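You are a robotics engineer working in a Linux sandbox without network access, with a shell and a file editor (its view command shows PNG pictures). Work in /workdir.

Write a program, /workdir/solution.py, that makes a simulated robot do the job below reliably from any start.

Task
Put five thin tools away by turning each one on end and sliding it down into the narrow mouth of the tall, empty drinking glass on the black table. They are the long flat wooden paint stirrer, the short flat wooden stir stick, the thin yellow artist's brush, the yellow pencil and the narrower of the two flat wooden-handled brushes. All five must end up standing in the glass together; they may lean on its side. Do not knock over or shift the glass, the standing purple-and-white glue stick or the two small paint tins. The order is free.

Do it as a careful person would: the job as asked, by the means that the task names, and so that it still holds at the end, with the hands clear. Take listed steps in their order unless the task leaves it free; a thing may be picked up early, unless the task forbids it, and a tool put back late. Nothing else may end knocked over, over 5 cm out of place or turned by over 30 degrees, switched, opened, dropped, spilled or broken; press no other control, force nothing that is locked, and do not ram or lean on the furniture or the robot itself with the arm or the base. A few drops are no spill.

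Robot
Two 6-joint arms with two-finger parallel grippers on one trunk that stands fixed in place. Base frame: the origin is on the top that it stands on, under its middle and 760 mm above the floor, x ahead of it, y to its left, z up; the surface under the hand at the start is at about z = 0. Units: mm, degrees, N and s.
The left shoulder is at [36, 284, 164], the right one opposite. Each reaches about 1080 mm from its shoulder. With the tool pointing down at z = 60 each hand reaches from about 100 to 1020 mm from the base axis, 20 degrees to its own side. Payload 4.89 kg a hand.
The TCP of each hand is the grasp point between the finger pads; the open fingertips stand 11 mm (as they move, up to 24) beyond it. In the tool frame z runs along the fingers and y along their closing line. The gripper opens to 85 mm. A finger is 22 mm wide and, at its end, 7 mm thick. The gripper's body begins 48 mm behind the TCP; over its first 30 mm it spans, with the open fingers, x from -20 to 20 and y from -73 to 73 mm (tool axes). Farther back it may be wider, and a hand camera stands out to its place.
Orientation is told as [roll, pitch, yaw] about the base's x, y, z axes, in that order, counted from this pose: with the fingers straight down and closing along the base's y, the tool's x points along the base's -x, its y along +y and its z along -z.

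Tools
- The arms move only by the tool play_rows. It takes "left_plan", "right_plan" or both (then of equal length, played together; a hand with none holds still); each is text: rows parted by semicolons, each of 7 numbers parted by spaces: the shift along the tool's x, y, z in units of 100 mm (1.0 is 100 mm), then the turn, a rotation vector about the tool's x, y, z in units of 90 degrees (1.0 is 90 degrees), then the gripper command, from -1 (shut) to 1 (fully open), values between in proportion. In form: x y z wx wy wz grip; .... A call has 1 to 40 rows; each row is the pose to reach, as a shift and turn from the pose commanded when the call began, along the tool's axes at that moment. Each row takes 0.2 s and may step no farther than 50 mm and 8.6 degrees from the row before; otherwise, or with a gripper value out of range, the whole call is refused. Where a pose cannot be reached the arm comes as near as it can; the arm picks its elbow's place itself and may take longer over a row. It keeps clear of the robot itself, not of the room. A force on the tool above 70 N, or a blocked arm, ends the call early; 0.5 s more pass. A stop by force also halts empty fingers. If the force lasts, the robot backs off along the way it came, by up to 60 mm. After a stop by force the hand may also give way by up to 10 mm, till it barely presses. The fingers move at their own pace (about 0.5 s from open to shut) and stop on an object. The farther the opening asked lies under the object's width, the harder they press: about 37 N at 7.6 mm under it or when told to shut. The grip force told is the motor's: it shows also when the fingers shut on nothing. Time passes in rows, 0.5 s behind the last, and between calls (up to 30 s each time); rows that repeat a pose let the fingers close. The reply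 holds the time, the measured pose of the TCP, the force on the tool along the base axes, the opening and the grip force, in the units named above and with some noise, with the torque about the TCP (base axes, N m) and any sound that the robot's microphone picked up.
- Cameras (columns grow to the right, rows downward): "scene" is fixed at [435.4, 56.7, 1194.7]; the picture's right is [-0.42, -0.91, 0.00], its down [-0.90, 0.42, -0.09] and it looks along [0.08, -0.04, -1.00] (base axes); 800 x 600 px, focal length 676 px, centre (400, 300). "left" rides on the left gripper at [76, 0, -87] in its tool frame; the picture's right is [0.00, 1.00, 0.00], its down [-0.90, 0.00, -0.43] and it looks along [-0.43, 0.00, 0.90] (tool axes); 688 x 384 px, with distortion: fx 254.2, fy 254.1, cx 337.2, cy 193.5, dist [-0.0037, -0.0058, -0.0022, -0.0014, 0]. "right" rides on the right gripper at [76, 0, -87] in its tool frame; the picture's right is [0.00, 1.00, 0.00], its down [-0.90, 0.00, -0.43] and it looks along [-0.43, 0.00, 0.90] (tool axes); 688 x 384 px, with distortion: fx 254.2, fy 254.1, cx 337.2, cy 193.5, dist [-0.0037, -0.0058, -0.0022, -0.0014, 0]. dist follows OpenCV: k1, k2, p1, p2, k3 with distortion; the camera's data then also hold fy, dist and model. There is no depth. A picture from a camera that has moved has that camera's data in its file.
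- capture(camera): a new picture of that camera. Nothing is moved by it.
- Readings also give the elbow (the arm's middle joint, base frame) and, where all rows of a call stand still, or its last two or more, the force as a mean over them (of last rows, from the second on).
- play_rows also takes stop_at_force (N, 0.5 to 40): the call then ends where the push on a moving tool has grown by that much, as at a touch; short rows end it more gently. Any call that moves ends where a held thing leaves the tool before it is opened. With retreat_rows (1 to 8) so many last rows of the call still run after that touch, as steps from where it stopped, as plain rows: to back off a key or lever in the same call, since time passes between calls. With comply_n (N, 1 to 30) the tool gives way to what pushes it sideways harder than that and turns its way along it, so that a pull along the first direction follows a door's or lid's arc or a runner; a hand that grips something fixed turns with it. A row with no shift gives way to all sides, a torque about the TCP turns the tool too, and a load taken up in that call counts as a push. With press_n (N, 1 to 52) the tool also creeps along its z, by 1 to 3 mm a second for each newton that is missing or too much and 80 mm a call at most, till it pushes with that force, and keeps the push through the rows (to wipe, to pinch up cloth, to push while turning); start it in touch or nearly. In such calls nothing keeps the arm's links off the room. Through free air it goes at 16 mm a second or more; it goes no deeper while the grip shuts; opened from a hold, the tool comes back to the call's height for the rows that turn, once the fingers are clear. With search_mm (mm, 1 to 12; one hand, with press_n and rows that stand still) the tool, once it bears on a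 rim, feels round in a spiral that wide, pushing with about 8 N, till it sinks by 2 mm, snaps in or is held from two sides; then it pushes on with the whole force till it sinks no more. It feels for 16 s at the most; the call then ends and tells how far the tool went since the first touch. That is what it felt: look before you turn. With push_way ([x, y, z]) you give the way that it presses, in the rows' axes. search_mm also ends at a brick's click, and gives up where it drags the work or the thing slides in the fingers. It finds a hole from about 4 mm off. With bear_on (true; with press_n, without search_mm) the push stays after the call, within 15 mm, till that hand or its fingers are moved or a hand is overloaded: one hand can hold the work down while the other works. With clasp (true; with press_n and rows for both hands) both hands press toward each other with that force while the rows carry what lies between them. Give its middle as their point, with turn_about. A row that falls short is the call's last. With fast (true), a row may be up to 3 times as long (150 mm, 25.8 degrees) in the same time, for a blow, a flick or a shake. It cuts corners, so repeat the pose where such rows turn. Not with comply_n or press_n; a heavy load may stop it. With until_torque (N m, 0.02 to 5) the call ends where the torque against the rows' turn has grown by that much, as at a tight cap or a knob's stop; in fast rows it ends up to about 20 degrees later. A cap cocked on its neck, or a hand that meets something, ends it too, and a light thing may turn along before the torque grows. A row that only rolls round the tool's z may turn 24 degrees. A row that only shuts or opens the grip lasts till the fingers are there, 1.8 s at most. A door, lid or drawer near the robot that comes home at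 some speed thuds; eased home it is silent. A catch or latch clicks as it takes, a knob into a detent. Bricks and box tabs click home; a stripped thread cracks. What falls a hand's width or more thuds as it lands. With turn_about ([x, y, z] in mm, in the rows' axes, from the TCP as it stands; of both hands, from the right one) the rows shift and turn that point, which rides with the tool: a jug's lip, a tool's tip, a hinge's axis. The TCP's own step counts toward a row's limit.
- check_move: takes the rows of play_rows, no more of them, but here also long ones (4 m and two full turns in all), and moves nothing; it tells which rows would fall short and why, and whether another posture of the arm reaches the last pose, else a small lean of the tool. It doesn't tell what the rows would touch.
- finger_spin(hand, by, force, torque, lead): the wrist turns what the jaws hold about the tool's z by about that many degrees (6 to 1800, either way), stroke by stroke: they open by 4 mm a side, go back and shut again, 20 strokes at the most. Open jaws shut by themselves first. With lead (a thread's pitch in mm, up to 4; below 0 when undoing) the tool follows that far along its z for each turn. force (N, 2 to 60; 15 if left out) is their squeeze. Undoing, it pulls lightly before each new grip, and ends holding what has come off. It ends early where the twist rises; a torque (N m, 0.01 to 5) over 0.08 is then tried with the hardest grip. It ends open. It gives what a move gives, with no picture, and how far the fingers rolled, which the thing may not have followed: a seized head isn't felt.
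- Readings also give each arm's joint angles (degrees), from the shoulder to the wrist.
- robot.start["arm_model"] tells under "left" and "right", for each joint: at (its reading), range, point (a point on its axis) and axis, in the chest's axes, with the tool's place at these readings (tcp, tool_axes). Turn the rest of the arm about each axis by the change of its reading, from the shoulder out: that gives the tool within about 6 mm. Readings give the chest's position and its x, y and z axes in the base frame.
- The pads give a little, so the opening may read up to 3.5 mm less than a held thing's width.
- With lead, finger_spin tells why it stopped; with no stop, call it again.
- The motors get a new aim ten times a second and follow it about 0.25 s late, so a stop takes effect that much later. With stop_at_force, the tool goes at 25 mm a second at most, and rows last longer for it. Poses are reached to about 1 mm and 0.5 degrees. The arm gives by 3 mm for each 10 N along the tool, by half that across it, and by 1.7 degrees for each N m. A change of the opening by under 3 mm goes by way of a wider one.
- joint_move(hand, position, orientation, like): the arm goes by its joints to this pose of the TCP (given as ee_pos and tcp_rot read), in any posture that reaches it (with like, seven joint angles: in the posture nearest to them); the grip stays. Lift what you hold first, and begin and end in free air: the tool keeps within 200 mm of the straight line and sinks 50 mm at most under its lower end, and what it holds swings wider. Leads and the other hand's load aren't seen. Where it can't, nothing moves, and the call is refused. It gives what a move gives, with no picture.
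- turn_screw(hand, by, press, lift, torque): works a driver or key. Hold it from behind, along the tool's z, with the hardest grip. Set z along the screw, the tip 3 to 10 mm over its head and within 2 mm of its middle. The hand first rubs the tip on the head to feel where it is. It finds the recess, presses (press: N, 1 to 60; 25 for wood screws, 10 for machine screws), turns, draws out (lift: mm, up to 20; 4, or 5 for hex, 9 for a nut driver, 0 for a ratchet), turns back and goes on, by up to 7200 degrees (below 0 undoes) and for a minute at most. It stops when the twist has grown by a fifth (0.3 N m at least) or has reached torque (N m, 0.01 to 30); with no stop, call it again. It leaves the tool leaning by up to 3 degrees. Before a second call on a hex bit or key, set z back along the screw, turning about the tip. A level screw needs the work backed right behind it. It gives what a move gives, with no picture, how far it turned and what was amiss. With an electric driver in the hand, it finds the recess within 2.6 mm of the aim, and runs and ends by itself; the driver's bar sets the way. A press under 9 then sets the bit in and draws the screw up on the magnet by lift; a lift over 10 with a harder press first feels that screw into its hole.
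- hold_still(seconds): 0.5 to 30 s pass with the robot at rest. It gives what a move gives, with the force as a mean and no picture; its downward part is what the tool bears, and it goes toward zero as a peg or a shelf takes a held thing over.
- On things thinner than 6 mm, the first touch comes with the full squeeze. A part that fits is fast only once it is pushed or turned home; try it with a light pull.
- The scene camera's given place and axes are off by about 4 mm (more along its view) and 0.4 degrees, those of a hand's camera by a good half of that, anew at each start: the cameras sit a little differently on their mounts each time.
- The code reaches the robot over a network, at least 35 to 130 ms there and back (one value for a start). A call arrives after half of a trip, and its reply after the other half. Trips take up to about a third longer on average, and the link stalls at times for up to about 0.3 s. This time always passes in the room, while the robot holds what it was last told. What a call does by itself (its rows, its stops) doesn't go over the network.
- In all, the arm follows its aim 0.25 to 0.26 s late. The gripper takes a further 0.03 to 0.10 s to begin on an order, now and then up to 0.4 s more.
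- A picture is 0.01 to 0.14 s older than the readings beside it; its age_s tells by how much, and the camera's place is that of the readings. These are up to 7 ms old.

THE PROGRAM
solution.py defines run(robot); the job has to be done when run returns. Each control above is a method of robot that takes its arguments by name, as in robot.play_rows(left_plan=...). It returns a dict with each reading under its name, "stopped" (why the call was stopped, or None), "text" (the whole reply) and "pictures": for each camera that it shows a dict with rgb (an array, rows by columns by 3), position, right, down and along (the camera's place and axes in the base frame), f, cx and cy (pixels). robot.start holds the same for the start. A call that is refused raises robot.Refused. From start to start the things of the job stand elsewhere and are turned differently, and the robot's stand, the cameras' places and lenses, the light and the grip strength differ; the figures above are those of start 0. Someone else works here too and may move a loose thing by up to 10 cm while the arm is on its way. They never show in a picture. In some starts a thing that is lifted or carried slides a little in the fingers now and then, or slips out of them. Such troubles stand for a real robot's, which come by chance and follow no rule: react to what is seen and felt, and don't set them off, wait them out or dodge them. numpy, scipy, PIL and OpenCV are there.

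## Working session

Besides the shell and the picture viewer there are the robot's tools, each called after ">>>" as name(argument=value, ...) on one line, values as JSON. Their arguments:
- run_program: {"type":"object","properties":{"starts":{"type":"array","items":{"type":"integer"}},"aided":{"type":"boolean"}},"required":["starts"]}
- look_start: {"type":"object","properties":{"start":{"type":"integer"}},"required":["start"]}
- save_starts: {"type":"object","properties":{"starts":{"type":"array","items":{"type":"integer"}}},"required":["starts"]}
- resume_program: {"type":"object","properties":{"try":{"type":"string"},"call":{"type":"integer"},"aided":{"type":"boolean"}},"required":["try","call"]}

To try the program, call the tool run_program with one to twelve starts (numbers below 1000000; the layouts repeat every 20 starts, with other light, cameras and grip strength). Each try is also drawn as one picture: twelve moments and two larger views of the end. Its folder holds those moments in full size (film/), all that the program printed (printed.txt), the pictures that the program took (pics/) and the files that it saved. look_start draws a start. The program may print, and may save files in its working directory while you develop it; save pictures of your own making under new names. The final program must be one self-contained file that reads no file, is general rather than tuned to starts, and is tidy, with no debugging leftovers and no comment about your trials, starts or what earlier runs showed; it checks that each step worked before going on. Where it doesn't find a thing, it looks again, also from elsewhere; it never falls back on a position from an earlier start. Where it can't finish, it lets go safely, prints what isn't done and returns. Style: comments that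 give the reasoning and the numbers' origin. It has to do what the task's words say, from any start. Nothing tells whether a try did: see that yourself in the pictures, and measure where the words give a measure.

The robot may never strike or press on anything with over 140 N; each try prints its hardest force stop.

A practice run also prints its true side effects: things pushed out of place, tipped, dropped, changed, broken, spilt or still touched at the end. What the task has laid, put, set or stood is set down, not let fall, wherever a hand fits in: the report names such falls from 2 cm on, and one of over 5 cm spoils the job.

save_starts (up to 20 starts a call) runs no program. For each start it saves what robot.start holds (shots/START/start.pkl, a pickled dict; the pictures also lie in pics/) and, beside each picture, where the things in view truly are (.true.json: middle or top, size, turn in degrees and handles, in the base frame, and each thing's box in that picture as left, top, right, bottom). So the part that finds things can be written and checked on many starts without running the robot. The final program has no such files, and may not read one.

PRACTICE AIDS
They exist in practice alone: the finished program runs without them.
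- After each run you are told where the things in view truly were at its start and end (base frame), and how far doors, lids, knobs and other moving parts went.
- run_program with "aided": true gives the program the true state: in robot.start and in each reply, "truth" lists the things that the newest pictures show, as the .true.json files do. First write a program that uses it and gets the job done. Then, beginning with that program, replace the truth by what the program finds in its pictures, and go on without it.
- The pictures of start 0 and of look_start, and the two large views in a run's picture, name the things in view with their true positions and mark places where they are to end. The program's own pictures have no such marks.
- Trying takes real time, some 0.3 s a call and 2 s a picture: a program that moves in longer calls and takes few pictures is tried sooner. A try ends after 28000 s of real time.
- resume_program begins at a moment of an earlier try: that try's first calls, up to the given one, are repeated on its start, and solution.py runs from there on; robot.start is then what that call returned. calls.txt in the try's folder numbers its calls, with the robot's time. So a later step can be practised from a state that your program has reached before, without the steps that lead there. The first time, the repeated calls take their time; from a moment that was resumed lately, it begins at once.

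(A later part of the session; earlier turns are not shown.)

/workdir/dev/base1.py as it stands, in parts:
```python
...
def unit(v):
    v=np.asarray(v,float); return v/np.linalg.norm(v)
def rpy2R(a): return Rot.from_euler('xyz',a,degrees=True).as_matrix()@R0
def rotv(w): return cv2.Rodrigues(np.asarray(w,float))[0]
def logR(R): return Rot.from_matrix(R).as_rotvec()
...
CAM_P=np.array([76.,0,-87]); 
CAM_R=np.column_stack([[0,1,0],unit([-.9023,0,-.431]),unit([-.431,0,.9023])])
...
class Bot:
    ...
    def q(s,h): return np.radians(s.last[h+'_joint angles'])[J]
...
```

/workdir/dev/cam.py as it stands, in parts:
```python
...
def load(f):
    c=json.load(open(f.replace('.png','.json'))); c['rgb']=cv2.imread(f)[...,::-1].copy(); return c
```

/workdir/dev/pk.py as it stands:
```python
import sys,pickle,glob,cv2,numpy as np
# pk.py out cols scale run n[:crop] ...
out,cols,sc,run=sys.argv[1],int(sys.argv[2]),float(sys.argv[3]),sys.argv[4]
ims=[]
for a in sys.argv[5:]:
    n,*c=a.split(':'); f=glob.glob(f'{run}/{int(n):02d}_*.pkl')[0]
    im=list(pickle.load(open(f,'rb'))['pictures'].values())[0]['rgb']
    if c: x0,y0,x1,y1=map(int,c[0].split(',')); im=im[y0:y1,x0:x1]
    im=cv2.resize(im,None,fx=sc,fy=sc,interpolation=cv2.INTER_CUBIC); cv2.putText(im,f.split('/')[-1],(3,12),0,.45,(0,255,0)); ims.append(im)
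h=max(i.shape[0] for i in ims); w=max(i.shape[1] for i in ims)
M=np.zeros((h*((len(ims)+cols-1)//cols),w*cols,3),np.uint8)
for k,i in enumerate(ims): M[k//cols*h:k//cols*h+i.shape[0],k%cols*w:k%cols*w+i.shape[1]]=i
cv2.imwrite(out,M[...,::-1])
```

>>> run_program(starts=[1,3,5,8], aided=true)

```text
start 1: the program ran to its end; ended at 97 s after 42 calls; force stops 0; side effects: none; picture: runs/004_start1/film.png
truly, at the start (base frame, mm): wooden paint paddle middle [500.0, 230.0, 74.0], turned -90.0 degrees; tall glass middle [583.0, 87.0, 75.0], turned 68.0 degrees; round display stand middle [604.0, -166.0, 34.0], turned -90.0 degrees; yellow artist brush middle [375.0, -164.0, 42.0], turned 0.0 degrees; pencil middle [707.0, 258.0, 4.0], turned -159.0 degrees; narrow chip brush middle [382.0, -188.0, 46.0], turned -6.0 degrees; wooden stir stick middle [830.0, 50.0, 73.0], turned -90.0 degrees; glue stick middle [978.0, 176.0, 49.0], turned 74.0 degrees; brown jar lid middle [661.0, -140.0, 185.0], turned -89.0 degrees; gold paint flip lid middle [611.0, -222.0, 159.0], turned to -0.0 degrees (shut 0.0, open 150.0); pearl paint flip lid middle [585.0, -268.0, 159.0], turned to -0.0 degrees (shut 0.0, open 150.0); silver glitter paint flip lid middle [589.0, -88.0, 159.0], turned to -0.0 degrees (shut 0.0, open 150.0); black bottle cap middle [611.0, -222.0, 148.0], turned -98.0 degrees; black bottle cap middle [586.0, -268.0, 148.0], turned -86.0 degrees; gold glitter paint flip lid middle [565.0, -57.0, 159.0], turned to -0.0 degrees (shut 0.0, open 150.0); black bottle cap middle [589.0, -88.0, 148.0], turned -76.0 degrees
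truly, at the end (base frame, mm): wooden paint paddle middle [500.0, 230.0, 74.0], turned -90.0 degrees; tall glass middle [583.0, 87.0, 75.0], turned 68.0 degrees; round display stand middle [604.0, -166.0, 34.0], turned -90.0 degrees; yellow artist brush middle [375.0, -164.0, 42.0], turned 0.0 degrees; pencil middle [707.0, 258.0, 4.0], turned -159.0 degrees; narrow chip brush middle [382.0, -188.0, 46.0], turned -6.0 degrees; wooden stir stick middle [830.0, 50.0, 73.0], turned -90.0 degrees; glue stick middle [978.0, 176.0, 49.0], turned 74.0 degrees; gold glitter paint flip lid middle [565.0, -57.0, 159.0], turned to -0.0 degrees (shut 0.0, open 150.0); black bottle cap middle [565.0, -57.0, 148.0], turned -93.0 degrees; silver glitter paint flip lid middle [589.0, -88.0, 159.0], turned to -0.0 degrees (shut 0.0, open 150.0); black bottle cap middle [589.0, -88.0, 148.0], turned -76.0 degrees; gold glitter paint bottle middle [565.0, -57.0, 107.0], turned -93.0 degrees; silver glitter paint bottle middle [589.0, -88.0, 107.0], turned -76.0 degrees; brown jar lid middle [661.0, -140.0, 185.0], turned -89.0 degrees; base paint jar middle [661.0, -140.0, 125.0], turned -89.0 degrees
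truly, parts that move: gold paint flip lid turns from 0 (shut) to 150 (open) degrees: -0 at the start, -0 to -0 on the way, -0 at the end; pearl paint flip lid turns from 0 (shut) to 150 (open) degrees: -0 at the start, -0 to -0 on the way, -0 at the end; silver glitter paint flip lid turns from 0 (shut) to 150 (open) degrees: -0 at the start, -0 to -0 on the way, -0 at the end; gold glitter paint flip lid turns from 0 (shut) to 150 (open) degrees: -0 at the start, -0 to -0 on the way, -0 at the end; silver paint flip lid turns from 0 (shut) to 150 (open) degrees: -0 at the start, -0 to -0 on the way, -0 at the end
 open 85.1 0.0 t 26.0 fk [-0.1 -0.3  0. ]
 right 21 at [ 329.7 -469.1  400.1] err [-0.3  0.9  0.1] 0.22 None [-40. -33. 105.  72.  90. -40.] F [0.0, -0.8, 0.1] open 85.1 0.0 t 30.9 fk [-0.1 -0.6 -0. ]
 left 11 at [474.3 330.5 312.9] err [-1.7  0.5 -0.1] 0.0 None [ -6. -12. 106.  94.  90.  -6.] F [1.0, -1.0, -0.1] open 85.3 0.0 t 33.9 fk [0.  0.5 0.1]
 left 11 at [726.  343.1 313.4] err [ 1.2 -0.1  0.4] 0.43 None [-5. 23. 67. 90. 90.  5.] F [-0.6, -0.7, -0.5] open 85.3 0.0 t 36.9 fk [-0.2 -0.5 -0. ]
 left 22 at [799.3 254.5 293.2] err [-0.7  0.5  0.2] 0.36 None [  2.  37.  49.  86.  90. -87.] F [0.0, -0.1, -0.2] open 85.3 0.1 t 42.1 fk [ 0.1  0.6 -0. ]
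 left 18 at [809.   64.4 308.2] err [0.4 0.  0.7] 0.16 None [16. 43. 39. 92. 91.  6.] F [0.3, 0.3, -0.1] open 85.3 0.1 t 46.4 fk [ 0.3  0.7 -0.2]
 left 18 at [621.1  99.5 300.7] err [ 1.1 -0.8 -0.4] 0.32 None [ 21.  23.  69.  88.  99. -68.] F [-0.2, 0.8, 0.8] open 85.3 0.0 t 50.7 fk [-0.1  0.2 -0.2]
 left 33 at [585.5  72.1 313.4] err [-0.5  0.7  0.4] 0.24 None [21. 17. 75. 92. 90. 91.] F [-0.1, -0.5, 0.7] open 85.3 0.0 t 58.1 fk [-0.  -0.  -0.3]
 left 16 at [495.2  80.3 313.2] err [-0.8  0.3  0.2] 0.33 None [24.  6. 88. 94. 90. 24.] F [0.4, -0.1, -0.6] open 85.3 0.1 t 62.1 fk [0.1 0.2 0.2]
 left 11 at [ 351.5 -109.8  281.3] err [-0.2  0.1  0.2] 0.3 None [47. 19. 76. 85. 87. 17.] F [-0.1, -0.6, 0.0] open 85.3 0.1 t 65.0 fk [-0.3 -0.2  0.2]
 left 8 at [ 403.5 -174.2  139.3] err [ 0.4 -0.2  0.6] 0.25 None [ 48.  31.  80. 108.  86.  47.] F [-0.3, 0.3, 0.3] open 85.3 0.1 t 67.3 fk [-0.4 -0.5  0.4]
 left 16 at [ 387.9 -148.5  139.2] err [-0.4 -0.5  0.5] 0.39 None [ 49.  28.  84. 108.  92. -21.] F [-0.5, -0.4, 0.3] open 85.3 0.2 t 71.3 fk [ 0.2  0.6 -0.3]
 left 28 at [ 394.9 -212.2  142.9] err [ 0.   0.1 -0.2] 0.0 None [ 48.  31.  82. 116.  80. 108.] F [-0.4, 0.0, -0.6] open 85.3 0.1 t 77.6 fk [ 0.4 -0.   0.4]
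 left 11 at [ 393.5 -211.2  342.8] err [-1.4  1.  -0.1] 0.0 None [ 48.  26.  59.  89.  80. 108.] F [-0.5, 0.2, -1.1] open 85.3 0.0 t 80.5 fk [-0.4 -0.4 -0.3]
 left 16 at [593.3  86.2 236.2] err [ 2.2 -0.8 -0.5] 0.31 None [19. 20. 81. 97. 88. 19.] F [0.4, 0.3, -1.0] open 85.3 0.0 t 84.4 fk [-0.1  0.   0.3]
 left 20 at [583.2  88.5 236.6] err [ 0.2 -0.4 -0.1] 0.14 None [ 22.  18.  84. 101.  95. -68.] F [0.1, 0.2, 0.8] open 85.3 0.0 t 89.2 fk [-0.2  0.7 -0.5]
 left 33 at [585.8  81.6 237. ] err [-0.5  0.6  0.3] 0.14 None [ 18.  17.  86. 103.  85.  88.] F [-0.6, 0.7, 0.3] open 85.3 0.1 t 96.5 fk [-0.  -0.3  0.5]

start 3: the program ran to its end; ended at 97 s after 42 calls; force stops 0; side effects: none; picture: runs/004_start3/film.png
truly, at the start (base frame, mm): wooden paint paddle middle [500.0, 180.0, 74.0], turned -90.0 degrees; tall glass middle [600.0, 174.0, 75.0], turned -51.0 degrees; round display stand middle [604.0, -216.0, 34.0], turned -90.0 degrees; yellow artist brush middle [375.0, -214.0, 42.0], turned 0.0 degrees; pencil middle [764.0, 187.0, 4.0], turned -88.0 degrees; narrow chip brush middle [382.0, -238.0, 46.0], turned -6.0 degrees; wooden stir stick middle [830.0, 0.0, 73.0], turned -90.0 degrees; glue stick middle [827.0, 134.0, 49.0], turned 66.0 degrees; gold glitter paint flip lid middle [565.0, -107.0, 159.0], turned to -0.0 degrees (shut 0.0, open 150.0); silver glitter paint flip lid middle [589.0, -138.0, 159.0], turned to -0.0 degrees (shut 0.0, open 150.0); black bottle cap middle [565.0, -107.0, 148.0], turned -93.0 degrees; black bottle cap middle [589.0, -138.0, 148.0], turned -76.0 degrees; brown jar lid middle [661.0, -190.0, 185.0], turned -89.0 degrees; gold paint flip lid middle [611.0, -272.0, 159.0], turned to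 -0.0 degrees (shut 0.0, open 150.0); gold glitter paint bottle middle [565.0, -107.0, 107.0], turned -93.0 degrees; black bottle cap middle [611.0, -272.0, 148.0], turned -98.0 degrees
truly, at the end (base frame, mm): wooden paint paddle middle [500.0, 180.0, 74.0], turned -90.0 degrees; tall glass middle [600.0, 174.0, 75.0], turned -51.0 degrees; round display stand middle [604.0, -216.0, 34.0], turned -90.0 degrees; yellow artist brush middle [375.0, -214.0, 42.0], turned 0.0 degrees; pencil middle [764.0, 187.0, 4.0], turned -88.0 degrees; narrow chip brush middle [382.0, -238.0, 46.0], turned -6.0 degrees; wooden stir stick middle [830.0, 0.0, 73.0], turned -90.0 degrees; glue stick middle [827.0, 134.0, 49.0], turned 66.0 degrees; small enamel tin middle [500.0, 180.0, 36.0], turned -90.0 degrees; gold paint cup middle [585.0, 320.0, 22.0], turned -90.0 degrees; gold glitter paint flip lid middle [565.0, -107.0, 159.0], turned to -0.0 degrees (shut 0.0, open 150.0); black bottle cap middle [565.0, -107.0, 148.0], turned -93.0 degrees; glitter paint cup middle [685.0, 350.0, 22.0], turned -90.0 degrees; gold glitter paint bottle middle [565.0, -107.0, 107.0], turned -93.0 degrees; silver glitter paint flip lid middle [589.0, -138.0, 159.0], turned to -0.0 degrees (shut 0.0, open 150.0); black bottle cap middle [589.0, -138.0, 148.0], turned -76.0 degrees
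truly, parts that move: gold glitter paint flip lid turns from 0 (shut) to 150 (open) degrees: -0 at the start, -0 to -0 on the way, -0 at the end; silver glitter paint flip lid turns from 0 (shut) to 150 (open) degrees: -0 at the start, -0 to -0 on the way, -0 at the end; gold paint flip lid turns from 0 (shut) to 150 (open) degrees: -0 at the start, -0 to -0 on the way, -0 at the end; pearl paint flip lid turns from 0 (shut) to 150 (open) degrees: -0 at the start, -0 to -0 on the way, -0 at the end; silver paint flip lid turns from 0 (shut) to 150 (open) degrees: -0 at the start, -0 to -0 on the way, -0 at the end
0.3, -0.4, 0.0] open 84.8 0.1 t 25.7 fk [-0.6  0.2  0.3]
 right 21 at [ 331.3 -470.7  398.7] err [ 1.3 -0.7 -1.3] 0.17 None [-40. -33. 105.  72.  90. -40.] F [1.0, -1.2, -0.2] open 84.8 0.0 t 30.6 fk [-0.3  0.3  0. ]
 left 12 at [474.9 328.8 312.4] err [-1.1 -1.2 -0.6] 0.0 None [ -6. -12. 106.  94.  90.  -6.] F [-0.9, 0.5, -0.1] open 85.4 0.0 t 33.7 fk [-0.2  0.  -0.1]
 left 11 at [725.9 343.  311.2] err [ 1.1 -0.2 -1.8] 0.35 None [-5. 23. 67. 90. 90.  5.] F [0.0, 0.8, 0.0] open 85.4 0.0 t 36.5 fk [ 0.4  0.5 -0.5]
 left 22 at [799.9 254.2 295.7] err [-0.1  0.2  2.7] 0.28 None [  2.  37.  48.  85.  90. -87.] F [0.1, 0.1, 0.5] open 85.4 0.0 t 41.6 fk [-0.4 -0.7 -1. ]
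 left 18 at [807.5  65.6 307.1] err [-1.1  1.2 -0.4] 0.25 None [16. 43. 39. 92. 91.  6.] F [-0.1, 0.3, -0.5] open 85.4 0.2 t 45.9 fk [0.2 0.6 0.4]
 left 18 at [620.2  99.4 301.3] err [ 0.2 -0.9  0.2] 0.23 None [ 21.  22.  69.  88.  99. -68.] F [0.4, 0.0, 0.1] open 85.4 0.1 t 50.3 fk [ 0.3  0.1 -0.1]
 left 33 at [585.4  70.2 312.2] err [-0.6 -1.2 -0.8] 0.1 None [21. 17. 75. 92. 90. 91.] F [-0.6, -0.7, -0.3] open 85.4 0.1 t 57.6 fk [0.3 0.1 0.4]
 left 16 at [496.9  80.2 313. ] err [0.9 0.2 0. ] 0.17 None [24.  6. 88. 95. 90. 24.] F [0.0, 0.9, 0.7] open 85.4 0.0 t 61.5 fk [0.2 0.6 0.4]
 left 11 at [ 350.4 -106.7  281.3] err [-1.3  3.2  0.2] 0.21 None [47. 18. 76. 85. 87. 17.] F [0.6, 0.0, -0.2] open 85.4 0.1 t 64.3 fk [ 0.3 -0.4 -0.1]
 left 9 at [ 403.1 -226.9  138.9] err [-0.  -2.9  0.2] 0.15 None [ 50.  37.  70. 104.  86.  50.] F [0.1, 0.4, 0.6] open 85.4 0.1 t 66.8 fk [ 0.7 -0.   0.7]
 left 16 at [ 388.7 -198.3  137.6] err [ 0.4 -0.3 -1.1] 0.25 None [ 52.  34.  75. 105.  92. -18.] F [0.3, 0.5, -0.1] open 85.4 0.1 t 70.7 fk [ 0.1 -0.3  0.2]
 left 28 at [ 394.9 -261.8  143.8] err [0.  0.5 0.7] 0.14 None [ 51.  37.  72. 113.  81. 111.] F [-0.4, -0.2, -0.4] open 85.4 0.0 t 77.0 fk [0.4 0.5 0.1]
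 left 11 at [ 394.8 -264.1  340.9] err [-0.1 -2.3 -2.9] 0.0 None [ 51.  34.  47.  85.  81. 111.] F [0.4, -0.3, -0.5] open 85.4 0.1 t 79.8 fk [-0.3 -0.3 -0.1]
 left 21 at [608.2 174.3 240.4] err [0.1 0.3 3.7] 0.2 None [11. 17. 85. 97. 89. 11.] F [-0.3, -0.2, -0.6] open 85.4 0.0 t 84.7 fk [-0.1 -0.2  0.1]
 left 20 at [600.  177.7 236.5] err [ 0.   1.8 -0.2] 0.34 None [ 13.  15.  90. 103.  95. -77.] F [0.3, -0.3, -0.2] open 85.4 0.0 t 89.3 fk [-0.2 -0.4  0.1]
 left 33 at [604.5 167.6 236.5] err [ 1.2 -0.4 -0.2] 0.2 None [ 10.  14.  90. 104.  85.  80.] F [-0.4, 0.3, -0.6] open 85.4 0.0 t 96.6 fk [-0.1  0.   0.3]

start 5: the program ran to its end; ended at 98 s after 42 calls; force stops 0; side effects: none; picture: runs/004_start5/film.png
truly, at the start (base frame, mm): wooden paint paddle middle [450.0, 280.0, 74.0], turned -90.0 degrees; tall glass middle [563.0, 265.0, 75.0], turned 159.0 degrees; round display stand middle [554.0, -116.0, 34.0], turned -90.0 degrees; yellow artist brush middle [325.0, -114.0, 42.0], turned 0.0 degrees; pencil middle [783.0, 171.0, 4.0], turned 10.0 degrees; narrow chip brush middle [332.0, -138.0, 46.0], turned -6.0 degrees; wooden stir stick middle [780.0, 100.0, 73.0], turned -90.0 degrees; glue stick middle [931.0, 179.0, 49.0], turned 122.0 degrees; pearl paint flip lid middle [535.0, -218.0, 159.0], turned to -0.0 degrees (shut 0.0, open 150.0); gold paint flip lid middle [561.0, -172.0, 159.0], turned to -0.0 degrees (shut 0.0, open 150.0); brown jar lid middle [611.0, -90.0, 185.0], turned -89.0 degrees; black bottle cap middle [536.0, -218.0, 148.0], turned -86.0 degrees; black bottle cap middle [561.0, -172.0, 148.0], turned -98.0 degrees; silver glitter paint flip lid middle [539.0, -38.0, 159.0], turned to -0.0 degrees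 (shut 0.0, open 150.0); silver paint flip lid middle [580.0, -235.0, 159.0], turned to -0.0 degrees (shut 0.0, open 150.0); gold glitter paint flip lid middle [515.0, -7.0, 159.0], turned to -0.0 degrees (shut 0.0, open 150.0)
truly, at the end (base frame, mm): wooden paint paddle middle [450.0, 280.0, 74.0], turned -90.0 degrees; tall glass middle [563.0, 265.0, 75.0], turned 159.0 degrees; round display stand middle [554.0, -116.0, 34.0], turned -90.0 degrees; yellow artist brush middle [325.0, -114.0, 42.0], turned 0.0 degrees; pencil middle [783.0, 171.0, 4.0], turned 10.0 degrees; narrow chip brush middle [332.0, -138.0, 46.0], turned -6.0 degrees; wooden stir stick middle [780.0, 100.0, 73.0], turned -90.0 degrees; glue stick middle [931.0, 179.0, 49.0], turned 122.0 degrees; small enamel tin middle [450.0, 280.0, 36.0], turned -90.0 degrees; gold paint cup middle [535.0, 420.0, 22.0], turned -90.0 degrees; gold glitter paint flip lid middle [515.0, -7.0, 159.0], turned to -0.0 degrees (shut 0.0, open 150.0); black bottle cap middle [515.0, -7.0, 148.0], turned -93.0 degrees; glitter paint cup middle [635.0, 450.0, 22.0], turned -90.0 degrees; gold glitter paint bottle middle [515.0, -7.0, 107.0], turned -93.0 degrees; silver glitter paint flip lid middle [539.0, -38.0, 159.0], turned to -0.0 degrees (shut 0.0, open 150.0); black bottle cap middle [539.0, -38.0, 148.0], turned -76.0 degrees
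truly, parts that move: pearl paint flip lid turns from 0 (shut) to 150 (open) degrees: -0 at the start, -0 to -0 on the way, -0 at the end; gold paint flip lid turns from 0 (shut) to 150 (open) degrees: -0 at the start, -0 to -0 on the way, -0 at the end; silver glitter paint flip lid turns from 0 (shut) to 150 (open) degrees: -0 at the start, -0 to -0 on the way, -0 at the end; silver paint flip lid turns from 0 (shut) to 150 (open) degrees: -0 at the start, -0 to -0 on the way, -0 at the end; gold glitter paint flip lid turns from 0 (shut) to 150 (open) degrees: -0 at the start, -0 to -0 on the way, -0 at the end
.0, -0.1] open 85.1 0.1 t 26.0 fk [-0.2  0.4  0.1]
 right 21 at [ 329.  -470.8  398.7] err [-1.  -0.8 -1.3] 0.57 None [-40. -33. 105.  71.  90. -40.] F [-0.1, 0.1, 0.3] open 85.1 0.0 t 30.9 fk [-0.   0.2  0.2]
 left 12 at [475.4 330.4 312.7] err [-0.6  0.4 -0.3] 0.0 None [ -6. -12. 106.  94.  90.  -6.] F [-0.9, -0.8, 0.3] open 85.2 0.0 t 34.3 fk [ 0.5 -0.  -0.1]
 left 11 at [724.7 343.4 312.5] err [-0.1  0.2 -0.5] 0.3 None [-5. 23. 67. 90. 90.  5.] F [-0.6, -0.9, 0.5] open 85.2 0.0 t 37.2 fk [-0.  -0.2  0.5]
 left 22 at [801.5 254.6 294.3] err [1.5 0.6 1.3] 0.32 None [  2.  37.  48.  85.  90. -88.] F [0.7, 0.7, -0.4] open 85.2 0.1 t 42.4 fk [ 0.1  0.1 -0.2]
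 left 18 at [808.6  63.8 306.8] err [ 0.  -0.6 -0.7] 0.26 None [16. 43. 39. 92. 91.  6.] F [0.4, 0.7, -0.1] open 85.2 0.0 t 46.8 fk [ 0.5 -0.2  0.4]
 left 18 at [619.7  99.  301.6] err [-0.3 -1.3  0.5] 0.5 None [ 21.  22.  69.  88.  99. -68.] F [-0.1, 0.0, 0.2] open 85.2 0.0 t 51.1 fk [-0.4 -0.8 -0.3]
 left 33 at [585.7  72.6 313.3] err [-0.3  1.2  0.3] 0.3 None [21. 17. 75. 92. 90. 91.] F [0.1, 0.3, 0.7] open 85.2 0.0 t 58.5 fk [-0.1 -0.2  0.2]
 left 16 at [495.   78.5 313.2] err [-1.  -1.5  0.2] 0.2 None [24.  6. 88. 94. 90. 24.] F [0.6, -0.1, -0.1] open 85.2 0.0 t 62.5 fk [ 0.2 -0.   0.6]
 left 11 at [ 351.7 -108.9  280.7] err [-0.   1.  -0.4] 0.23 None [47. 19. 76. 85. 87. 17.] F [0.4, -0.4, 0.1] open 85.2 0.1 t 65.4 fk [-0.  -0.4  0.7]
 left 8 at [ 355.4 -124.4  139.1] err [ 2.3 -0.4  0.4] 0.22 None [ 48.  22.  93. 112.  86.  48.] F [-0.3, -1.0, -0.2] open 85.2 0.1 t 67.8 fk [ 0.5 -0.1  0.4]
 left 16 at [337.2 -97.8 139. ] err [-1.1  0.2  0.3] 0.2 None [ 49.  20.  97. 112.  92. -20.] F [-0.9, -0.6, -0.5] open 85.2 0.0 t 71.8 fk [-0.2 -0.4  0.2]
 left 28 at [ 345.6 -162.   142.9] err [ 0.7  0.2 -0.2] 0.22 None [ 48.  23.  95. 121.  80. 108.] F [-0.3, 0.0, -0.7] open 85.2 0.0 t 78.2 fk [ 0.4  0.2 -0.2]
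 left 11 at [ 345.8 -162.8  342.2] err [ 0.2 -0.8 -0.7] 0.1 None [ 48.  16.  73.  93.  80. 108.] F [-1.0, 0.4, 0.1] open 85.2 0.0 t 81.1 fk [-0.2 -0.2  0.3]
 left 21 at [568.4 266.  239.9] err [-2.7  1.   3.2] 0.54 None [ 2.  8. 96. 99. 90.  3.] F [0.2, 0.0, 0.4] open 85.2 0.1 t 85.9 fk [ 0.6  0.4 -0.2]
 left 20 at [562.8 267.  235.8] err [-0.2  0.1 -0.9] 0.46 None [  5.   5. 101. 106.  95. -85.] F [-0.1, 0.7, 0.6] open 85.2 0.2 t 90.7 fk [-0.1 -0.1 -0. ]
 left 33 at [566.6 259.3 237. ] err [0.3 0.3 0.3] 0.28 None [  1.   5. 101. 104.  85.  71.] F [0.6, -0.2, 0.5] open 85.2 0.0 t 98.1 fk [0.4 0.5 0.8]

start 8: the program ran to its end; ended at 99 s after 42 calls; force stops 0; side effects: none; picture: runs/004_start8/film.png
truly, at the start (base frame, mm): wooden paint paddle middle [450.0, 230.0, 74.0], turned -90.0 degrees; tall glass middle [561.0, 231.0, 75.0], turned -147.0 degrees; round display stand middle [554.0, -166.0, 34.0], turned -90.0 degrees; yellow artist brush middle [325.0, -164.0, 42.0], turned 0.0 degrees; pencil middle [661.0, 154.0, 4.0], turned 78.0 degrees; narrow chip brush middle [332.0, -188.0, 46.0], turned -6.0 degrees; wooden stir stick middle [780.0, 50.0, 73.0], turned -90.0 degrees; glue stick middle [827.0, 254.0, 49.0], turned 41.0 degrees; brown jar lid middle [611.0, -140.0, 185.0], turned -89.0 degrees; gold paint flip lid middle [561.0, -222.0, 159.0], turned to -0.0 degrees (shut 0.0, open 150.0); silver glitter paint flip lid middle [539.0, -88.0, 159.0], turned to -0.0 degrees (shut 0.0, open 150.0); pearl paint flip lid middle [535.0, -268.0, 159.0], turned to -0.0 degrees (shut 0.0, open 150.0); gold glitter paint flip lid middle [515.0, -57.0, 159.0], turned to -0.0 degrees (shut 0.0, open 150.0); black bottle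 cap middle [561.0, -222.0, 148.0], turned -98.0 degrees; black bottle cap middle [539.0, -88.0, 148.0], turned -76.0 degrees; black bottle cap middle [536.0, -268.0, 148.0], turned -86.0 degrees
truly, at the end (base frame, mm): wooden paint paddle middle [450.0, 230.0, 74.0], turned -90.0 degrees; tall glass middle [561.0, 231.0, 75.0], turned -147.0 degrees; round display stand middle [554.0, -166.0, 34.0], turned -90.0 degrees; yellow artist brush middle [325.0, -164.0, 42.0], turned 0.0 degrees; pencil middle [661.0, 154.0, 4.0], turned 78.0 degrees; narrow chip brush middle [332.0, -188.0, 46.0], turned -6.0 degrees; wooden stir stick middle [780.0, 50.0, 73.0], turned -90.0 degrees; glue stick middle [827.0, 254.0, 49.0], turned 41.0 degrees; small enamel tin middle [450.0, 230.0, 36.0], turned -90.0 degrees; gold paint cup middle [535.0, 370.0, 22.0], turned -90.0 degrees; glitter paint cup middle [635.0, 400.0, 22.0], turned -90.0 degrees; gold glitter paint flip lid middle [515.0, -57.0, 159.0], turned to -0.0 degrees (shut 0.0, open 150.0); black bottle cap middle [515.0, -57.0, 148.0], turned -93.0 degrees; gold glitter paint bottle middle [515.0, -57.0, 107.0], turned -93.0 degrees; silver glitter paint flip lid middle [539.0, -88.0, 159.0], turned to -0.0 degrees (shut 0.0, open 150.0); black bottle cap middle [539.0, -88.0, 148.0], turned -76.0 degrees
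truly, parts that move: gold paint flip lid turns from 0 (shut) to 150 (open) degrees: -0 at the start, -0 to -0 on the way, -0 at the end; silver glitter paint flip lid turns from 0 (shut) to 150 (open) degrees: -0 at the start, -0 to -0 on the way, -0 at the end; pearl paint flip lid turns from 0 (shut) to 150 (open) degrees: -0 at the start, -0 to -0 on the way, -0 at the end; gold glitter paint flip lid turns from 0 (shut) to 150 (open) degrees: -0 at the start, -0 to -0 on the way, -0 at the end; silver paint flip lid turns from 0 (shut) to 150 (open) degrees: -0 at the start, -0 to -0 on the way, -0 at the end
1.1] open 85.5 0.0 t 26.1 fk [-0.  -0.1  0.2]
 right 21 at [ 331.9 -469.9  399.6] err [ 1.9  0.1 -0.4] 0.14 None [-39. -33. 105.  72.  90. -39.] F [1.1, 0.0, 0.3] open 85.5 0.1 t 31.1 fk [-0.2  0.2  0.2]
 left 12 at [474.7 330.  312.7] err [-1.3 -0.  -0.3] 0.0 None [ -6. -12. 106.  94.  90.  -6.] F [0.4, -0.4, -1.0] open 85.4 0.0 t 34.3 fk [ 0.3 -0.  -0.3]
 left 11 at [725.  343.6 313.5] err [0.2 0.4 0.5] 0.22 None [-5. 23. 68. 90. 90.  5.] F [-0.1, -0.5, 0.0] open 85.4 0.0 t 37.4 fk [-0.1 -0.5 -0.3]
 left 22 at [800.3 253.1 292.8] err [ 0.3 -0.9 -0.2] 0.3 None [  2.  37.  48.  85.  90. -87.] F [0.2, 0.3, 0.7] open 85.4 0.1 t 42.6 fk [-0.8 -0.7  0.1]
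 left 18 at [807.3  65.2 307.2] err [-1.3  0.8 -0.3] 0.26 None [16. 43. 40. 92. 91.  6.] F [-0.8, 0.7, -0.3] open 85.4 0.0 t 47.1 fk [0.4 0.4 0.8]
 left 18 at [619.8 100.  302.3] err [-0.2 -0.3  1.2] 0.39 None [ 21.  22.  69.  88.  99. -69.] F [1.0, 0.0, 0.3] open 85.4 0.0 t 51.4 fk [-0.6 -0.1  0.7]
 left 33 at [586.8  71.6 312.6] err [ 0.8  0.2 -0.4] 0.44 None [21. 17. 75. 92. 90. 92.] F [1.0, 0.3, 0.2] open 85.4 0.0 t 58.9 fk [-0.1 -0.2  0.5]
 left 16 at [495.8  79.8 311.6] err [-0.2 -0.2 -1.4] 0.24 None [24.  6. 89. 95. 90. 24.] F [-0.6, -0.3, 0.2] open 85.4 0.0 t 62.8 fk [-0.  -0.3 -0.3]
 left 11 at [ 351.3 -110.7  281.9] err [-0.4 -0.8  0.8] 0.14 None [47. 19. 75. 85. 87. 17.] F [-0.4, 0.2, -0.5] open 85.4 0.1 t 65.8 fk [-0.3 -0.9  0.7]
 left 8 at [ 352.9 -173.7  138.1] err [-0.2  0.3 -0.6] 0.17 None [ 51.  28.  86. 110.  86.  50.] F [0.1, 0.3, 0.0] open 85.4 0.0 t 68.2 fk [ 0.1 -0.4 -0.3]
 left 16 at [ 339.8 -147.4  139.3] err [1.5 0.6 0.6] 0.25 None [ 52.  25.  88. 109.  91. -18.] F [-0.2, -0.1, -0.4] open 85.4 0.1 t 72.2 fk [-0.4 -1.   0.3]
 left 28 at [ 344.1 -212.5  143.2] err [-0.8 -0.2  0.1] 0.2 None [ 51.  28.  87. 119.  81. 112.] F [0.4, -0.3, 0.6] open 85.4 0.1 t 78.6 fk [-0.4 -0.2  0.1]
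 left 11 at [ 344.1 -212.9  343.4] err [ 0.  -0.4  0.2] 0.28 None [ 51.  23.  64.  91.  81. 112.] F [-0.6, 0.1, -0.2] open 85.4 0.0 t 81.5 fk [ 0.1  0.3 -0.2]
 left 22 at [568.9 230.3 235.8] err [-0.2 -0.7 -0.9] 0.29 None [  6.   9.  96. 100.  89.   6.] F [0.2, 0.7, 0.1] open 85.4 0.0 t 86.6 fk [0.  0.  0.3]
 left 20 at [561.6 233.1 235.6] err [ 0.6  0.2 -1.1] 0.51 None [  8.   7.  99. 105.  95. -81.] F [0.1, 0.3, 0.5] open 85.4 0.0 t 91.5 fk [-0.9 -0.6  0.2]
 left 33 at [563.9 224.9 237.2] err [-0.4 -0.1  0.5] 0.18 None [  5.   6.  99. 104.  85.  74.] F [0.3, -0.1, 0.3] open 85.4 0.1 t 98.9 fk [-0.1  0.3 -0.6]
```

```bash
cd /workdir; ls runs
```

```text
002_start0
003_start0
004_start1
004_start3
004_start5
004_start8
```

```bash
cd /workdir; cat > /tmp/a.py <<'E'
import sys; sys.path.insert(0,'dev')
from base1 import *
import glob
for f in sorted(glob.glob('runs/004_start3/*.pkl')):
    r=pickle.load(open(f,'rb')); h,c=list(r['pictures'].items())[0]
    if h=='scene': continue
    s=r['state']; p=np.array(s[h+'_ee_pos']); R=rpy2R(s[h+'_tcp_rot'])
    Rc=np.column_stack([c['right'],c['down'],c['along']])
    print(f[-14:],h,np.round(R.T@(c['position']-p),2),np.round(np.degrees(logR(CAM_R.T@R.T@Rc)),2),c['age_s'])
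E
python3 /tmp/a.py; python3 dev/pk.py pics/a.png 3 0.75 runs/004_start3 1 2 3 4 5 7 8 9 10 11 12 13 14 15 16 17 18 19
```

```text
/01_survey.pkl right [ 75.7  -0.8 -86.1] [ 0.08 -0.1  -0.03] 0.043
/02_survey.pkl right [ 76.35  -0.13 -86.23] [ 0.16  0.07 -0.01] 0.045
/03_survey.pkl right [ 76.34  -0.65 -86.71] [ 0.19  0.03 -0.04] 0.022
/04_survey.pkl right [ 74.84  -0.09 -86.31] [-0.1  -0.04 -0.06] 0.025
/05_survey.pkl right [ 75.34  -0.82 -86.18] [ 0.18 -0.12  0.03] 0.027
/07_survey.pkl left [ 76.9  -1.3 -86.4] [ 0.13 -0.12 -0.04] 0.019
/08_survey.pkl left [ 77.19  -1.23 -86.34] [ 0.09 -0.08 -0.08] 0.018
/09_survey.pkl left [ 74.11  -1.44 -86.21] [-0.05 -0.05 -0.08] 0.027
/10_survey.pkl left [ 76.83  -1.73 -86.44] [ 0.08 -0.11 -0.05] 0.015
/11_survey.pkl left [ 73.99  -1.3  -86.57] [-0.13 -0.1   0.14] 0.024
/12_survey.pkl left [ 77.76   0.93 -86.3 ] [0.15 0.01 0.02] 0.041
/13_survey.pkl left [ 77.15  -1.22 -86.13] [ 0.08 -0.09 -0.06] 0.038
/14_survey.pkl left [ 75.73  -1.87 -86.57] [ 0.06 -0.18 -0.02] 0.024
3/15_brush.pkl left [ 77.    -1.47 -86.22] [ 0.14 -0.1  -0.09] 0.022
3/16_brush.pkl left [ 74.6   -1.9  -86.66] [-0.   -0.09 -0.02] 0.019
3/17_brush.pkl left [ 77.51   0.66 -86.14] [ 0.18  0.06 -0.03] 0.031
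3/18_glass.pkl left [ 77.2   -1.46 -86.1 ] [ 0.14 -0.06 -0.06] 0.039
3/19_glass.pkl left [ 73.84  -1.23 -86.46] [-0.08 -0.06 -0.07] 0.018
3/20_glass.pkl left [ 77.85   0.89 -86.39] [ 0.22  0.05 -0.02] 0.025
```

View /workdir/pics/a.png

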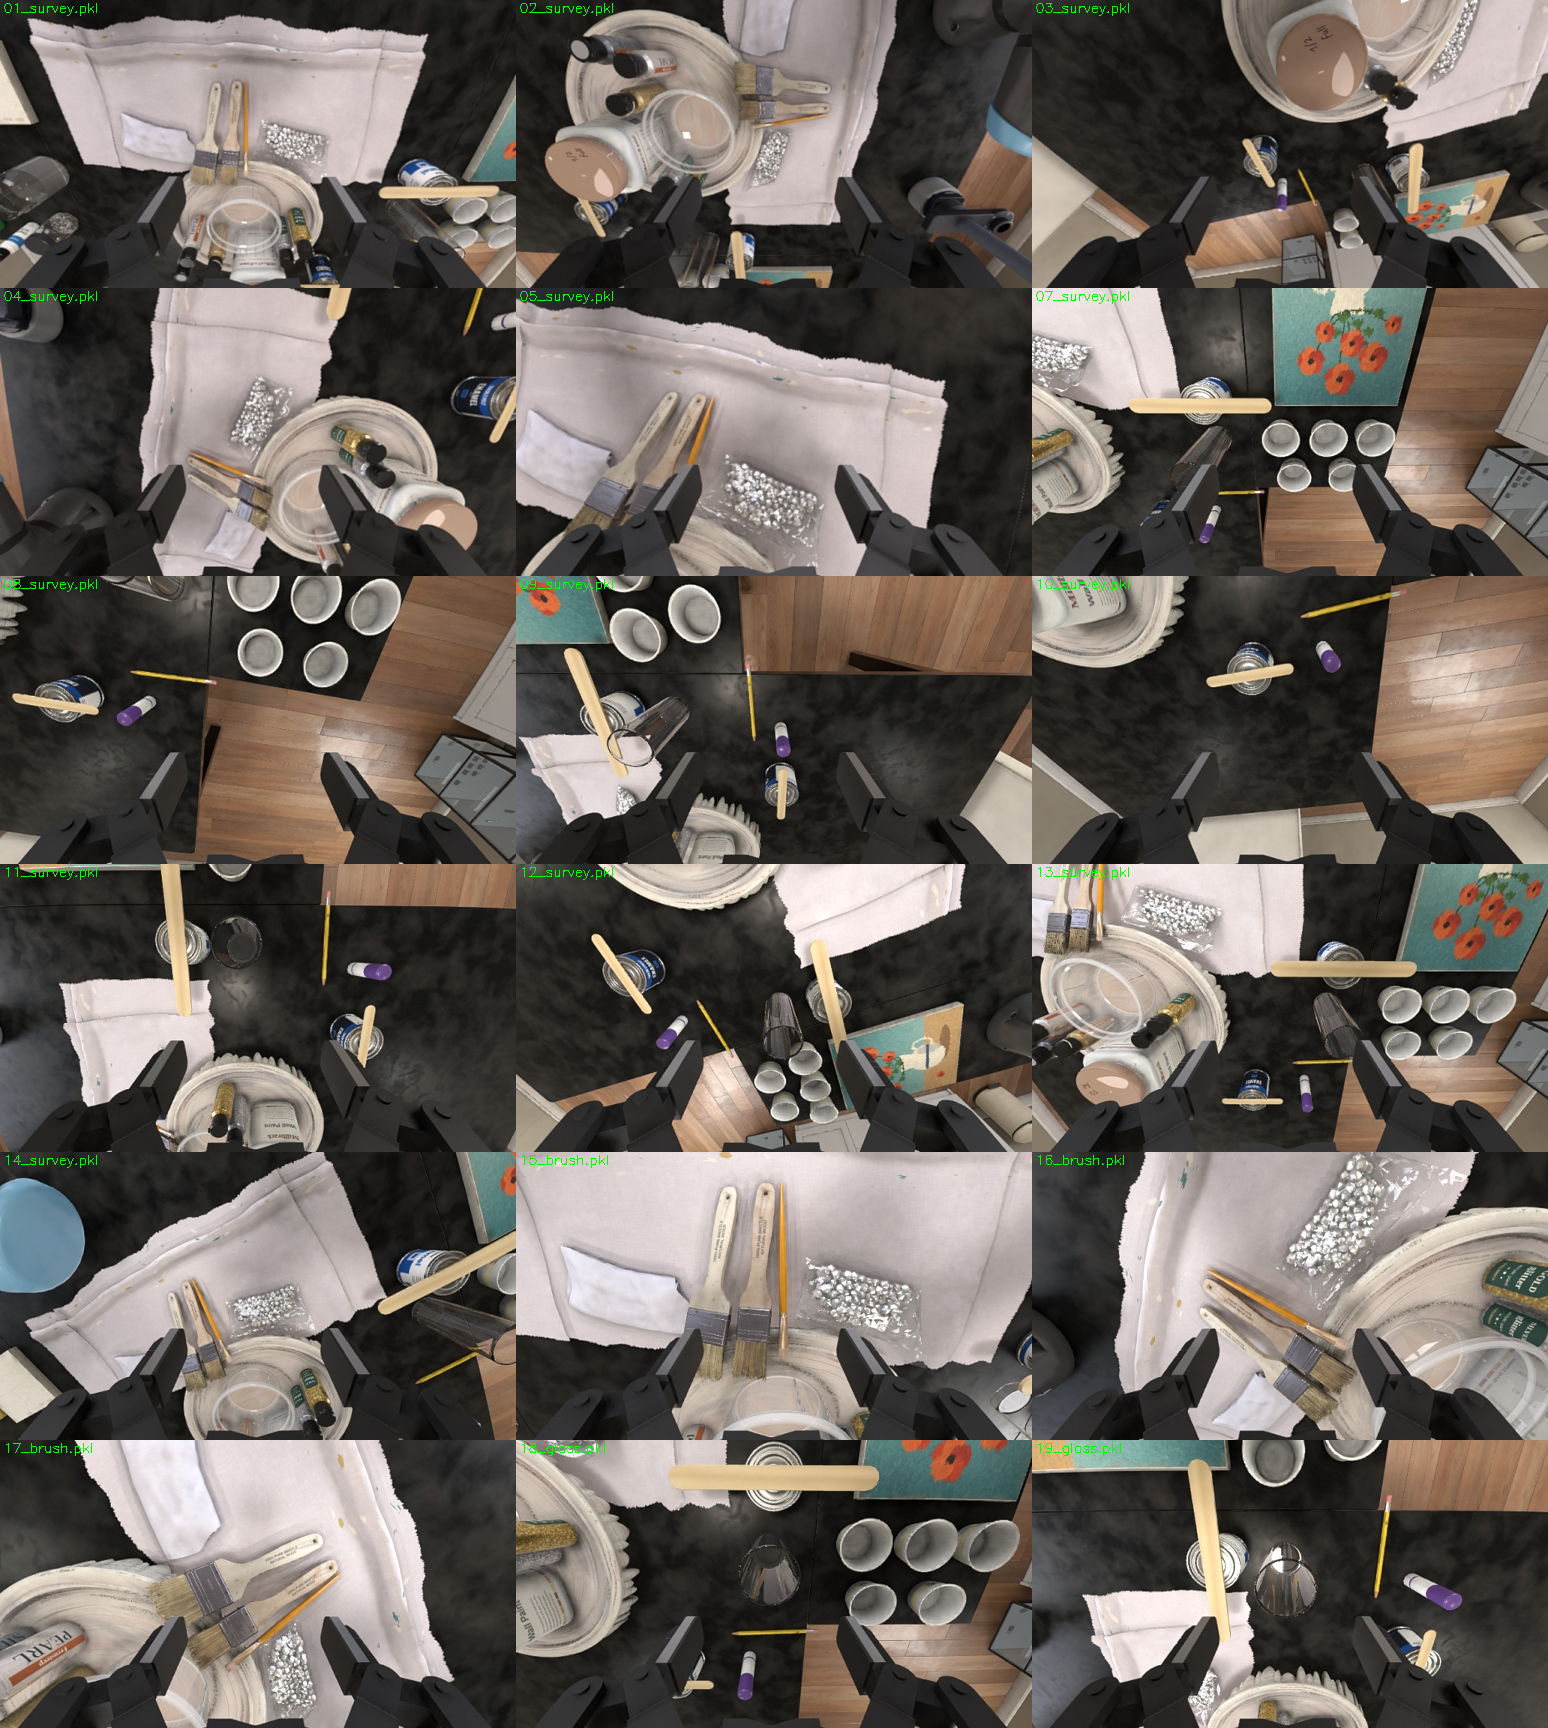

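```bash
cd /workdir; cat > /tmp/a.py <<'E'
import sys; sys.path.insert(0,'dev')
from base1 import *
import glob
from scipy.optimize import least_squares
np.set_printoptions(suppress=True,precision=2,linewidth=200)
sift=cv2.SIFT_create(contrastThreshold=.02)
for run in sorted(glob.glob('runs/004_*')):
  V={'left':[],'right':[]}
  for f in sorted(glob.glob(run+'/*.pkl')):
    r=pickle.load(open(f,'rb')); h,c=list(r['pictures'].items())[0]
    if h=='scene': continue
    s=r['state']; p=np.array(s[h+'_ee_pos']); R=rpy2R(s[h+'_tcp_rot'])
    Rc=np.column_stack([c['right'],c['down'],c['along']])
    g=cv2.cvtColor(c['rgb'],cv2.COLOR_RGB2GRAY); k,d=sift.detectAndCompute(g,None)
    K=np.array([[c['f'],0,c['cx']],[0,c['fy'],c['cy']],[0,0,1]])
    xy=cv2.undistortPoints(np.array([q.pt for q in k])[:,None]-.25,K,c['dist'])[:,0]
    V[h].append(dict(p=p,R=R,pc=c['position'],Rc=Rc,x=np.c_[xy,np.ones(len(xy))],d=d))
  for h,vs in V.items():
    def res(x): return np.concatenate([np.r_[v['p']+v['R']@x[:3]+x[3:6]-v['pc'],200*logR(rotv(x[9:12])@v['R']@CAM_R@rotv(x[6:9])@v['Rc'].T)] for v in vs])
    o=least_squares(res,np.r_[CAM_P,np.zeros(9)]); x=o.x
    print(run,h,'mount',x[:3],np.degrees(x[6:9]),'world',x[3:6],np.degrees(x[9:]),'rms',np.sqrt(np.mean(o.fun**2)))
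    M=[]
    for i in range(len(vs)):
      for j in range(i):
        m=cv2.BFMatcher().knnMatch(vs[i]['d'],vs[j]['d'],k=2); m=[a for a,b in m if a.distance<.75*b.distance]
        if m: M.append((i,j,vs[i]['x'][[a.queryIdx for a in m]],vs[j]['x'][[a.trainIdx for a in m]]))
    def epi(y,mode):
        out=[]
        P=[((v['pc'],v['Rc']) if mode==0 else (v['p']+v['R']@CAM_P,v['R']@CAM_R)) for v in vs]
        P=[(p+R@y[:3],R@rotv(y[3:]/200)) for p,R in P]
        for i,j,a,b in M:
            t=unit(P[i][0]-P[j][0]); A=a@P[i][1].T; B=b@P[j][1].T
            na=np.cross(t,A); nb=np.cross(t,B)
            out.append(254*np.sum(na*B,1)/np.sqrt(np.sum((na@P[j][1])[:,:2]**2,1)+np.sum((nb@P[i][1])[:,:2]**2,1)))
        return np.concatenate(out)
    for mode in (0,1):
        e=epi(np.zeros(6),mode); ok=np.abs(e)<4
        o=least_squares(lambda y:epi(y,mode)[ok],np.zeros(6),loss='cauchy',f_scale=.4)
        print('    mode',mode,'n',ok.sum(),'med before',np.median(np.abs(e[ok])).round(3),'after',np.median(np.abs(o.fun)).round(3),o.x[:3],np.degrees(o.x[3:]/200))
E
python3 /tmp/a.py
```

```text
runs/004_start1 left mount [ 75.76  -0.04 -87.1 ] [ 0.04 -0.   -0.01] world [ 1.34 -0.86 -0.48] [-0.04  0.02 -0.06] rms 0.14140264880282757
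    mode 0 n 1817 med before 1.005 after 0.309 [0.82 1.09 4.42] [-0.18  0.19  0.03]
    mode 1 n 1828 med before 0.949 after 0.333 [1.01 2.17 2.83] [-0.14  0.14  0.02]
runs/004_start1 right mount [ 75.57   0.06 -86.98] [ 0.05  0.02 -0.05] world [ 0.42  0.09 -0.41] [-0.02 -0.   -0.12] rms 0.117127770578622
    mode 0 n 171 med before 1.741 after 0.233 [1.86 1.48 1.15] [ 0.4   0.17 -0.31]
    mode 1 n 171 med before 1.606 after 0.226 [1.69 1.21 2.26] [ 0.41  0.17 -0.34]
runs/004_start3 left mount [ 75.65   0.16 -87.19] [ 0.04  0.02 -0.03] world [-1.43 -1.62 -0.83] [-0.12  0.08 -0.04] rms 0.1306664292694484
    mode 0 n 1684 med before 0.357 after 0.292 [-1.09 -1.55  3.56] [-0.06  0.13  0.07]
    mode 1 n 1681 med before 0.348 after 0.323 [-0.3  -0.18  1.12] [-0.03  0.05  0.03]
runs/004_start3 right mount [ 75.67  -0.13 -86.96] [ 0.04  0.03 -0.02] world [ 0.1  -0.7  -0.71] [-0.14  0.06 -0.01] rms 0.10947992298728701
    mode 0 n 170 med before 0.593 after 0.299 [ 1.4  -0.04  1.79] [ 0.27 -0.11 -0.13]
    mode 1 n 171 med before 0.633 after 0.296 [1.81 0.6  2.98] [ 0.44 -0.14 -0.22]
runs/004_start5 left mount [ 75.57   0.06 -85.91] [ 0.03 -0.   -0.05] world [-0.62 -2.01  0.48] [ 0.01  0.07 -0.05] rms 0.12479318374498924
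    mode 0 n 1480 med before 0.517 after 0.324 [-0.59  0.24 -0.21] [0.08 0.19 0.02]
    mode 1 n 1479 med before 0.517 after 0.346 [-0.59  0.16  1.03] [0.12 0.18 0.01]
runs/004_start5 right mount [ 75.65   0.1  -86.96] [ 0.04  0.02 -0.07] world [ 0.18 -0.62 -0.67] [ 0.03  0.04 -0.06] rms 0.10485506290078207
    mode 0 n 221 med before 0.8 after 0.301 [ 0.77 -1.44 -3.42] [ 0.01 -0.24  0.26]
    mode 1 n 219 med before 0.724 after 0.302 [ 0.68 -0.84 -3.49] [ 0.07 -0.2   0.23]
runs/004_start8 left mount [ 75.6   -0.03 -86.84] [ 0.03 -0.02  0.02] world [-1.    1.22 -0.34] [-0.05 -0.01  0.06] rms 0.12289482552511444
    mode 0 n 1151 med before 0.637 after 0.343 [-1.25  1.32 -4.97] [-0.22  0.02 -0.02]
    mode 1 n 1153 med before 0.64 after 0.347 [-0.76  1.39 -3.39] [-0.16 -0.05 -0.05]
runs/004_start8 right mount [ 75.68  -0.01 -86.53] [ 0.03  0.   -0.02] world [-0.33 -0.    0.01] [-0.03  0.03 -0.01] rms 0.1455932185170964
    mode 0 n 154 med before 0.369 after 0.296 [-0.11 -0.15  1.14] [-0.06  0.02  0.26]
    mode 1 n 154 med before 0.392 after 0.282 [-0.38  0.28  1.48] [0.01 0.04 0.24]
```

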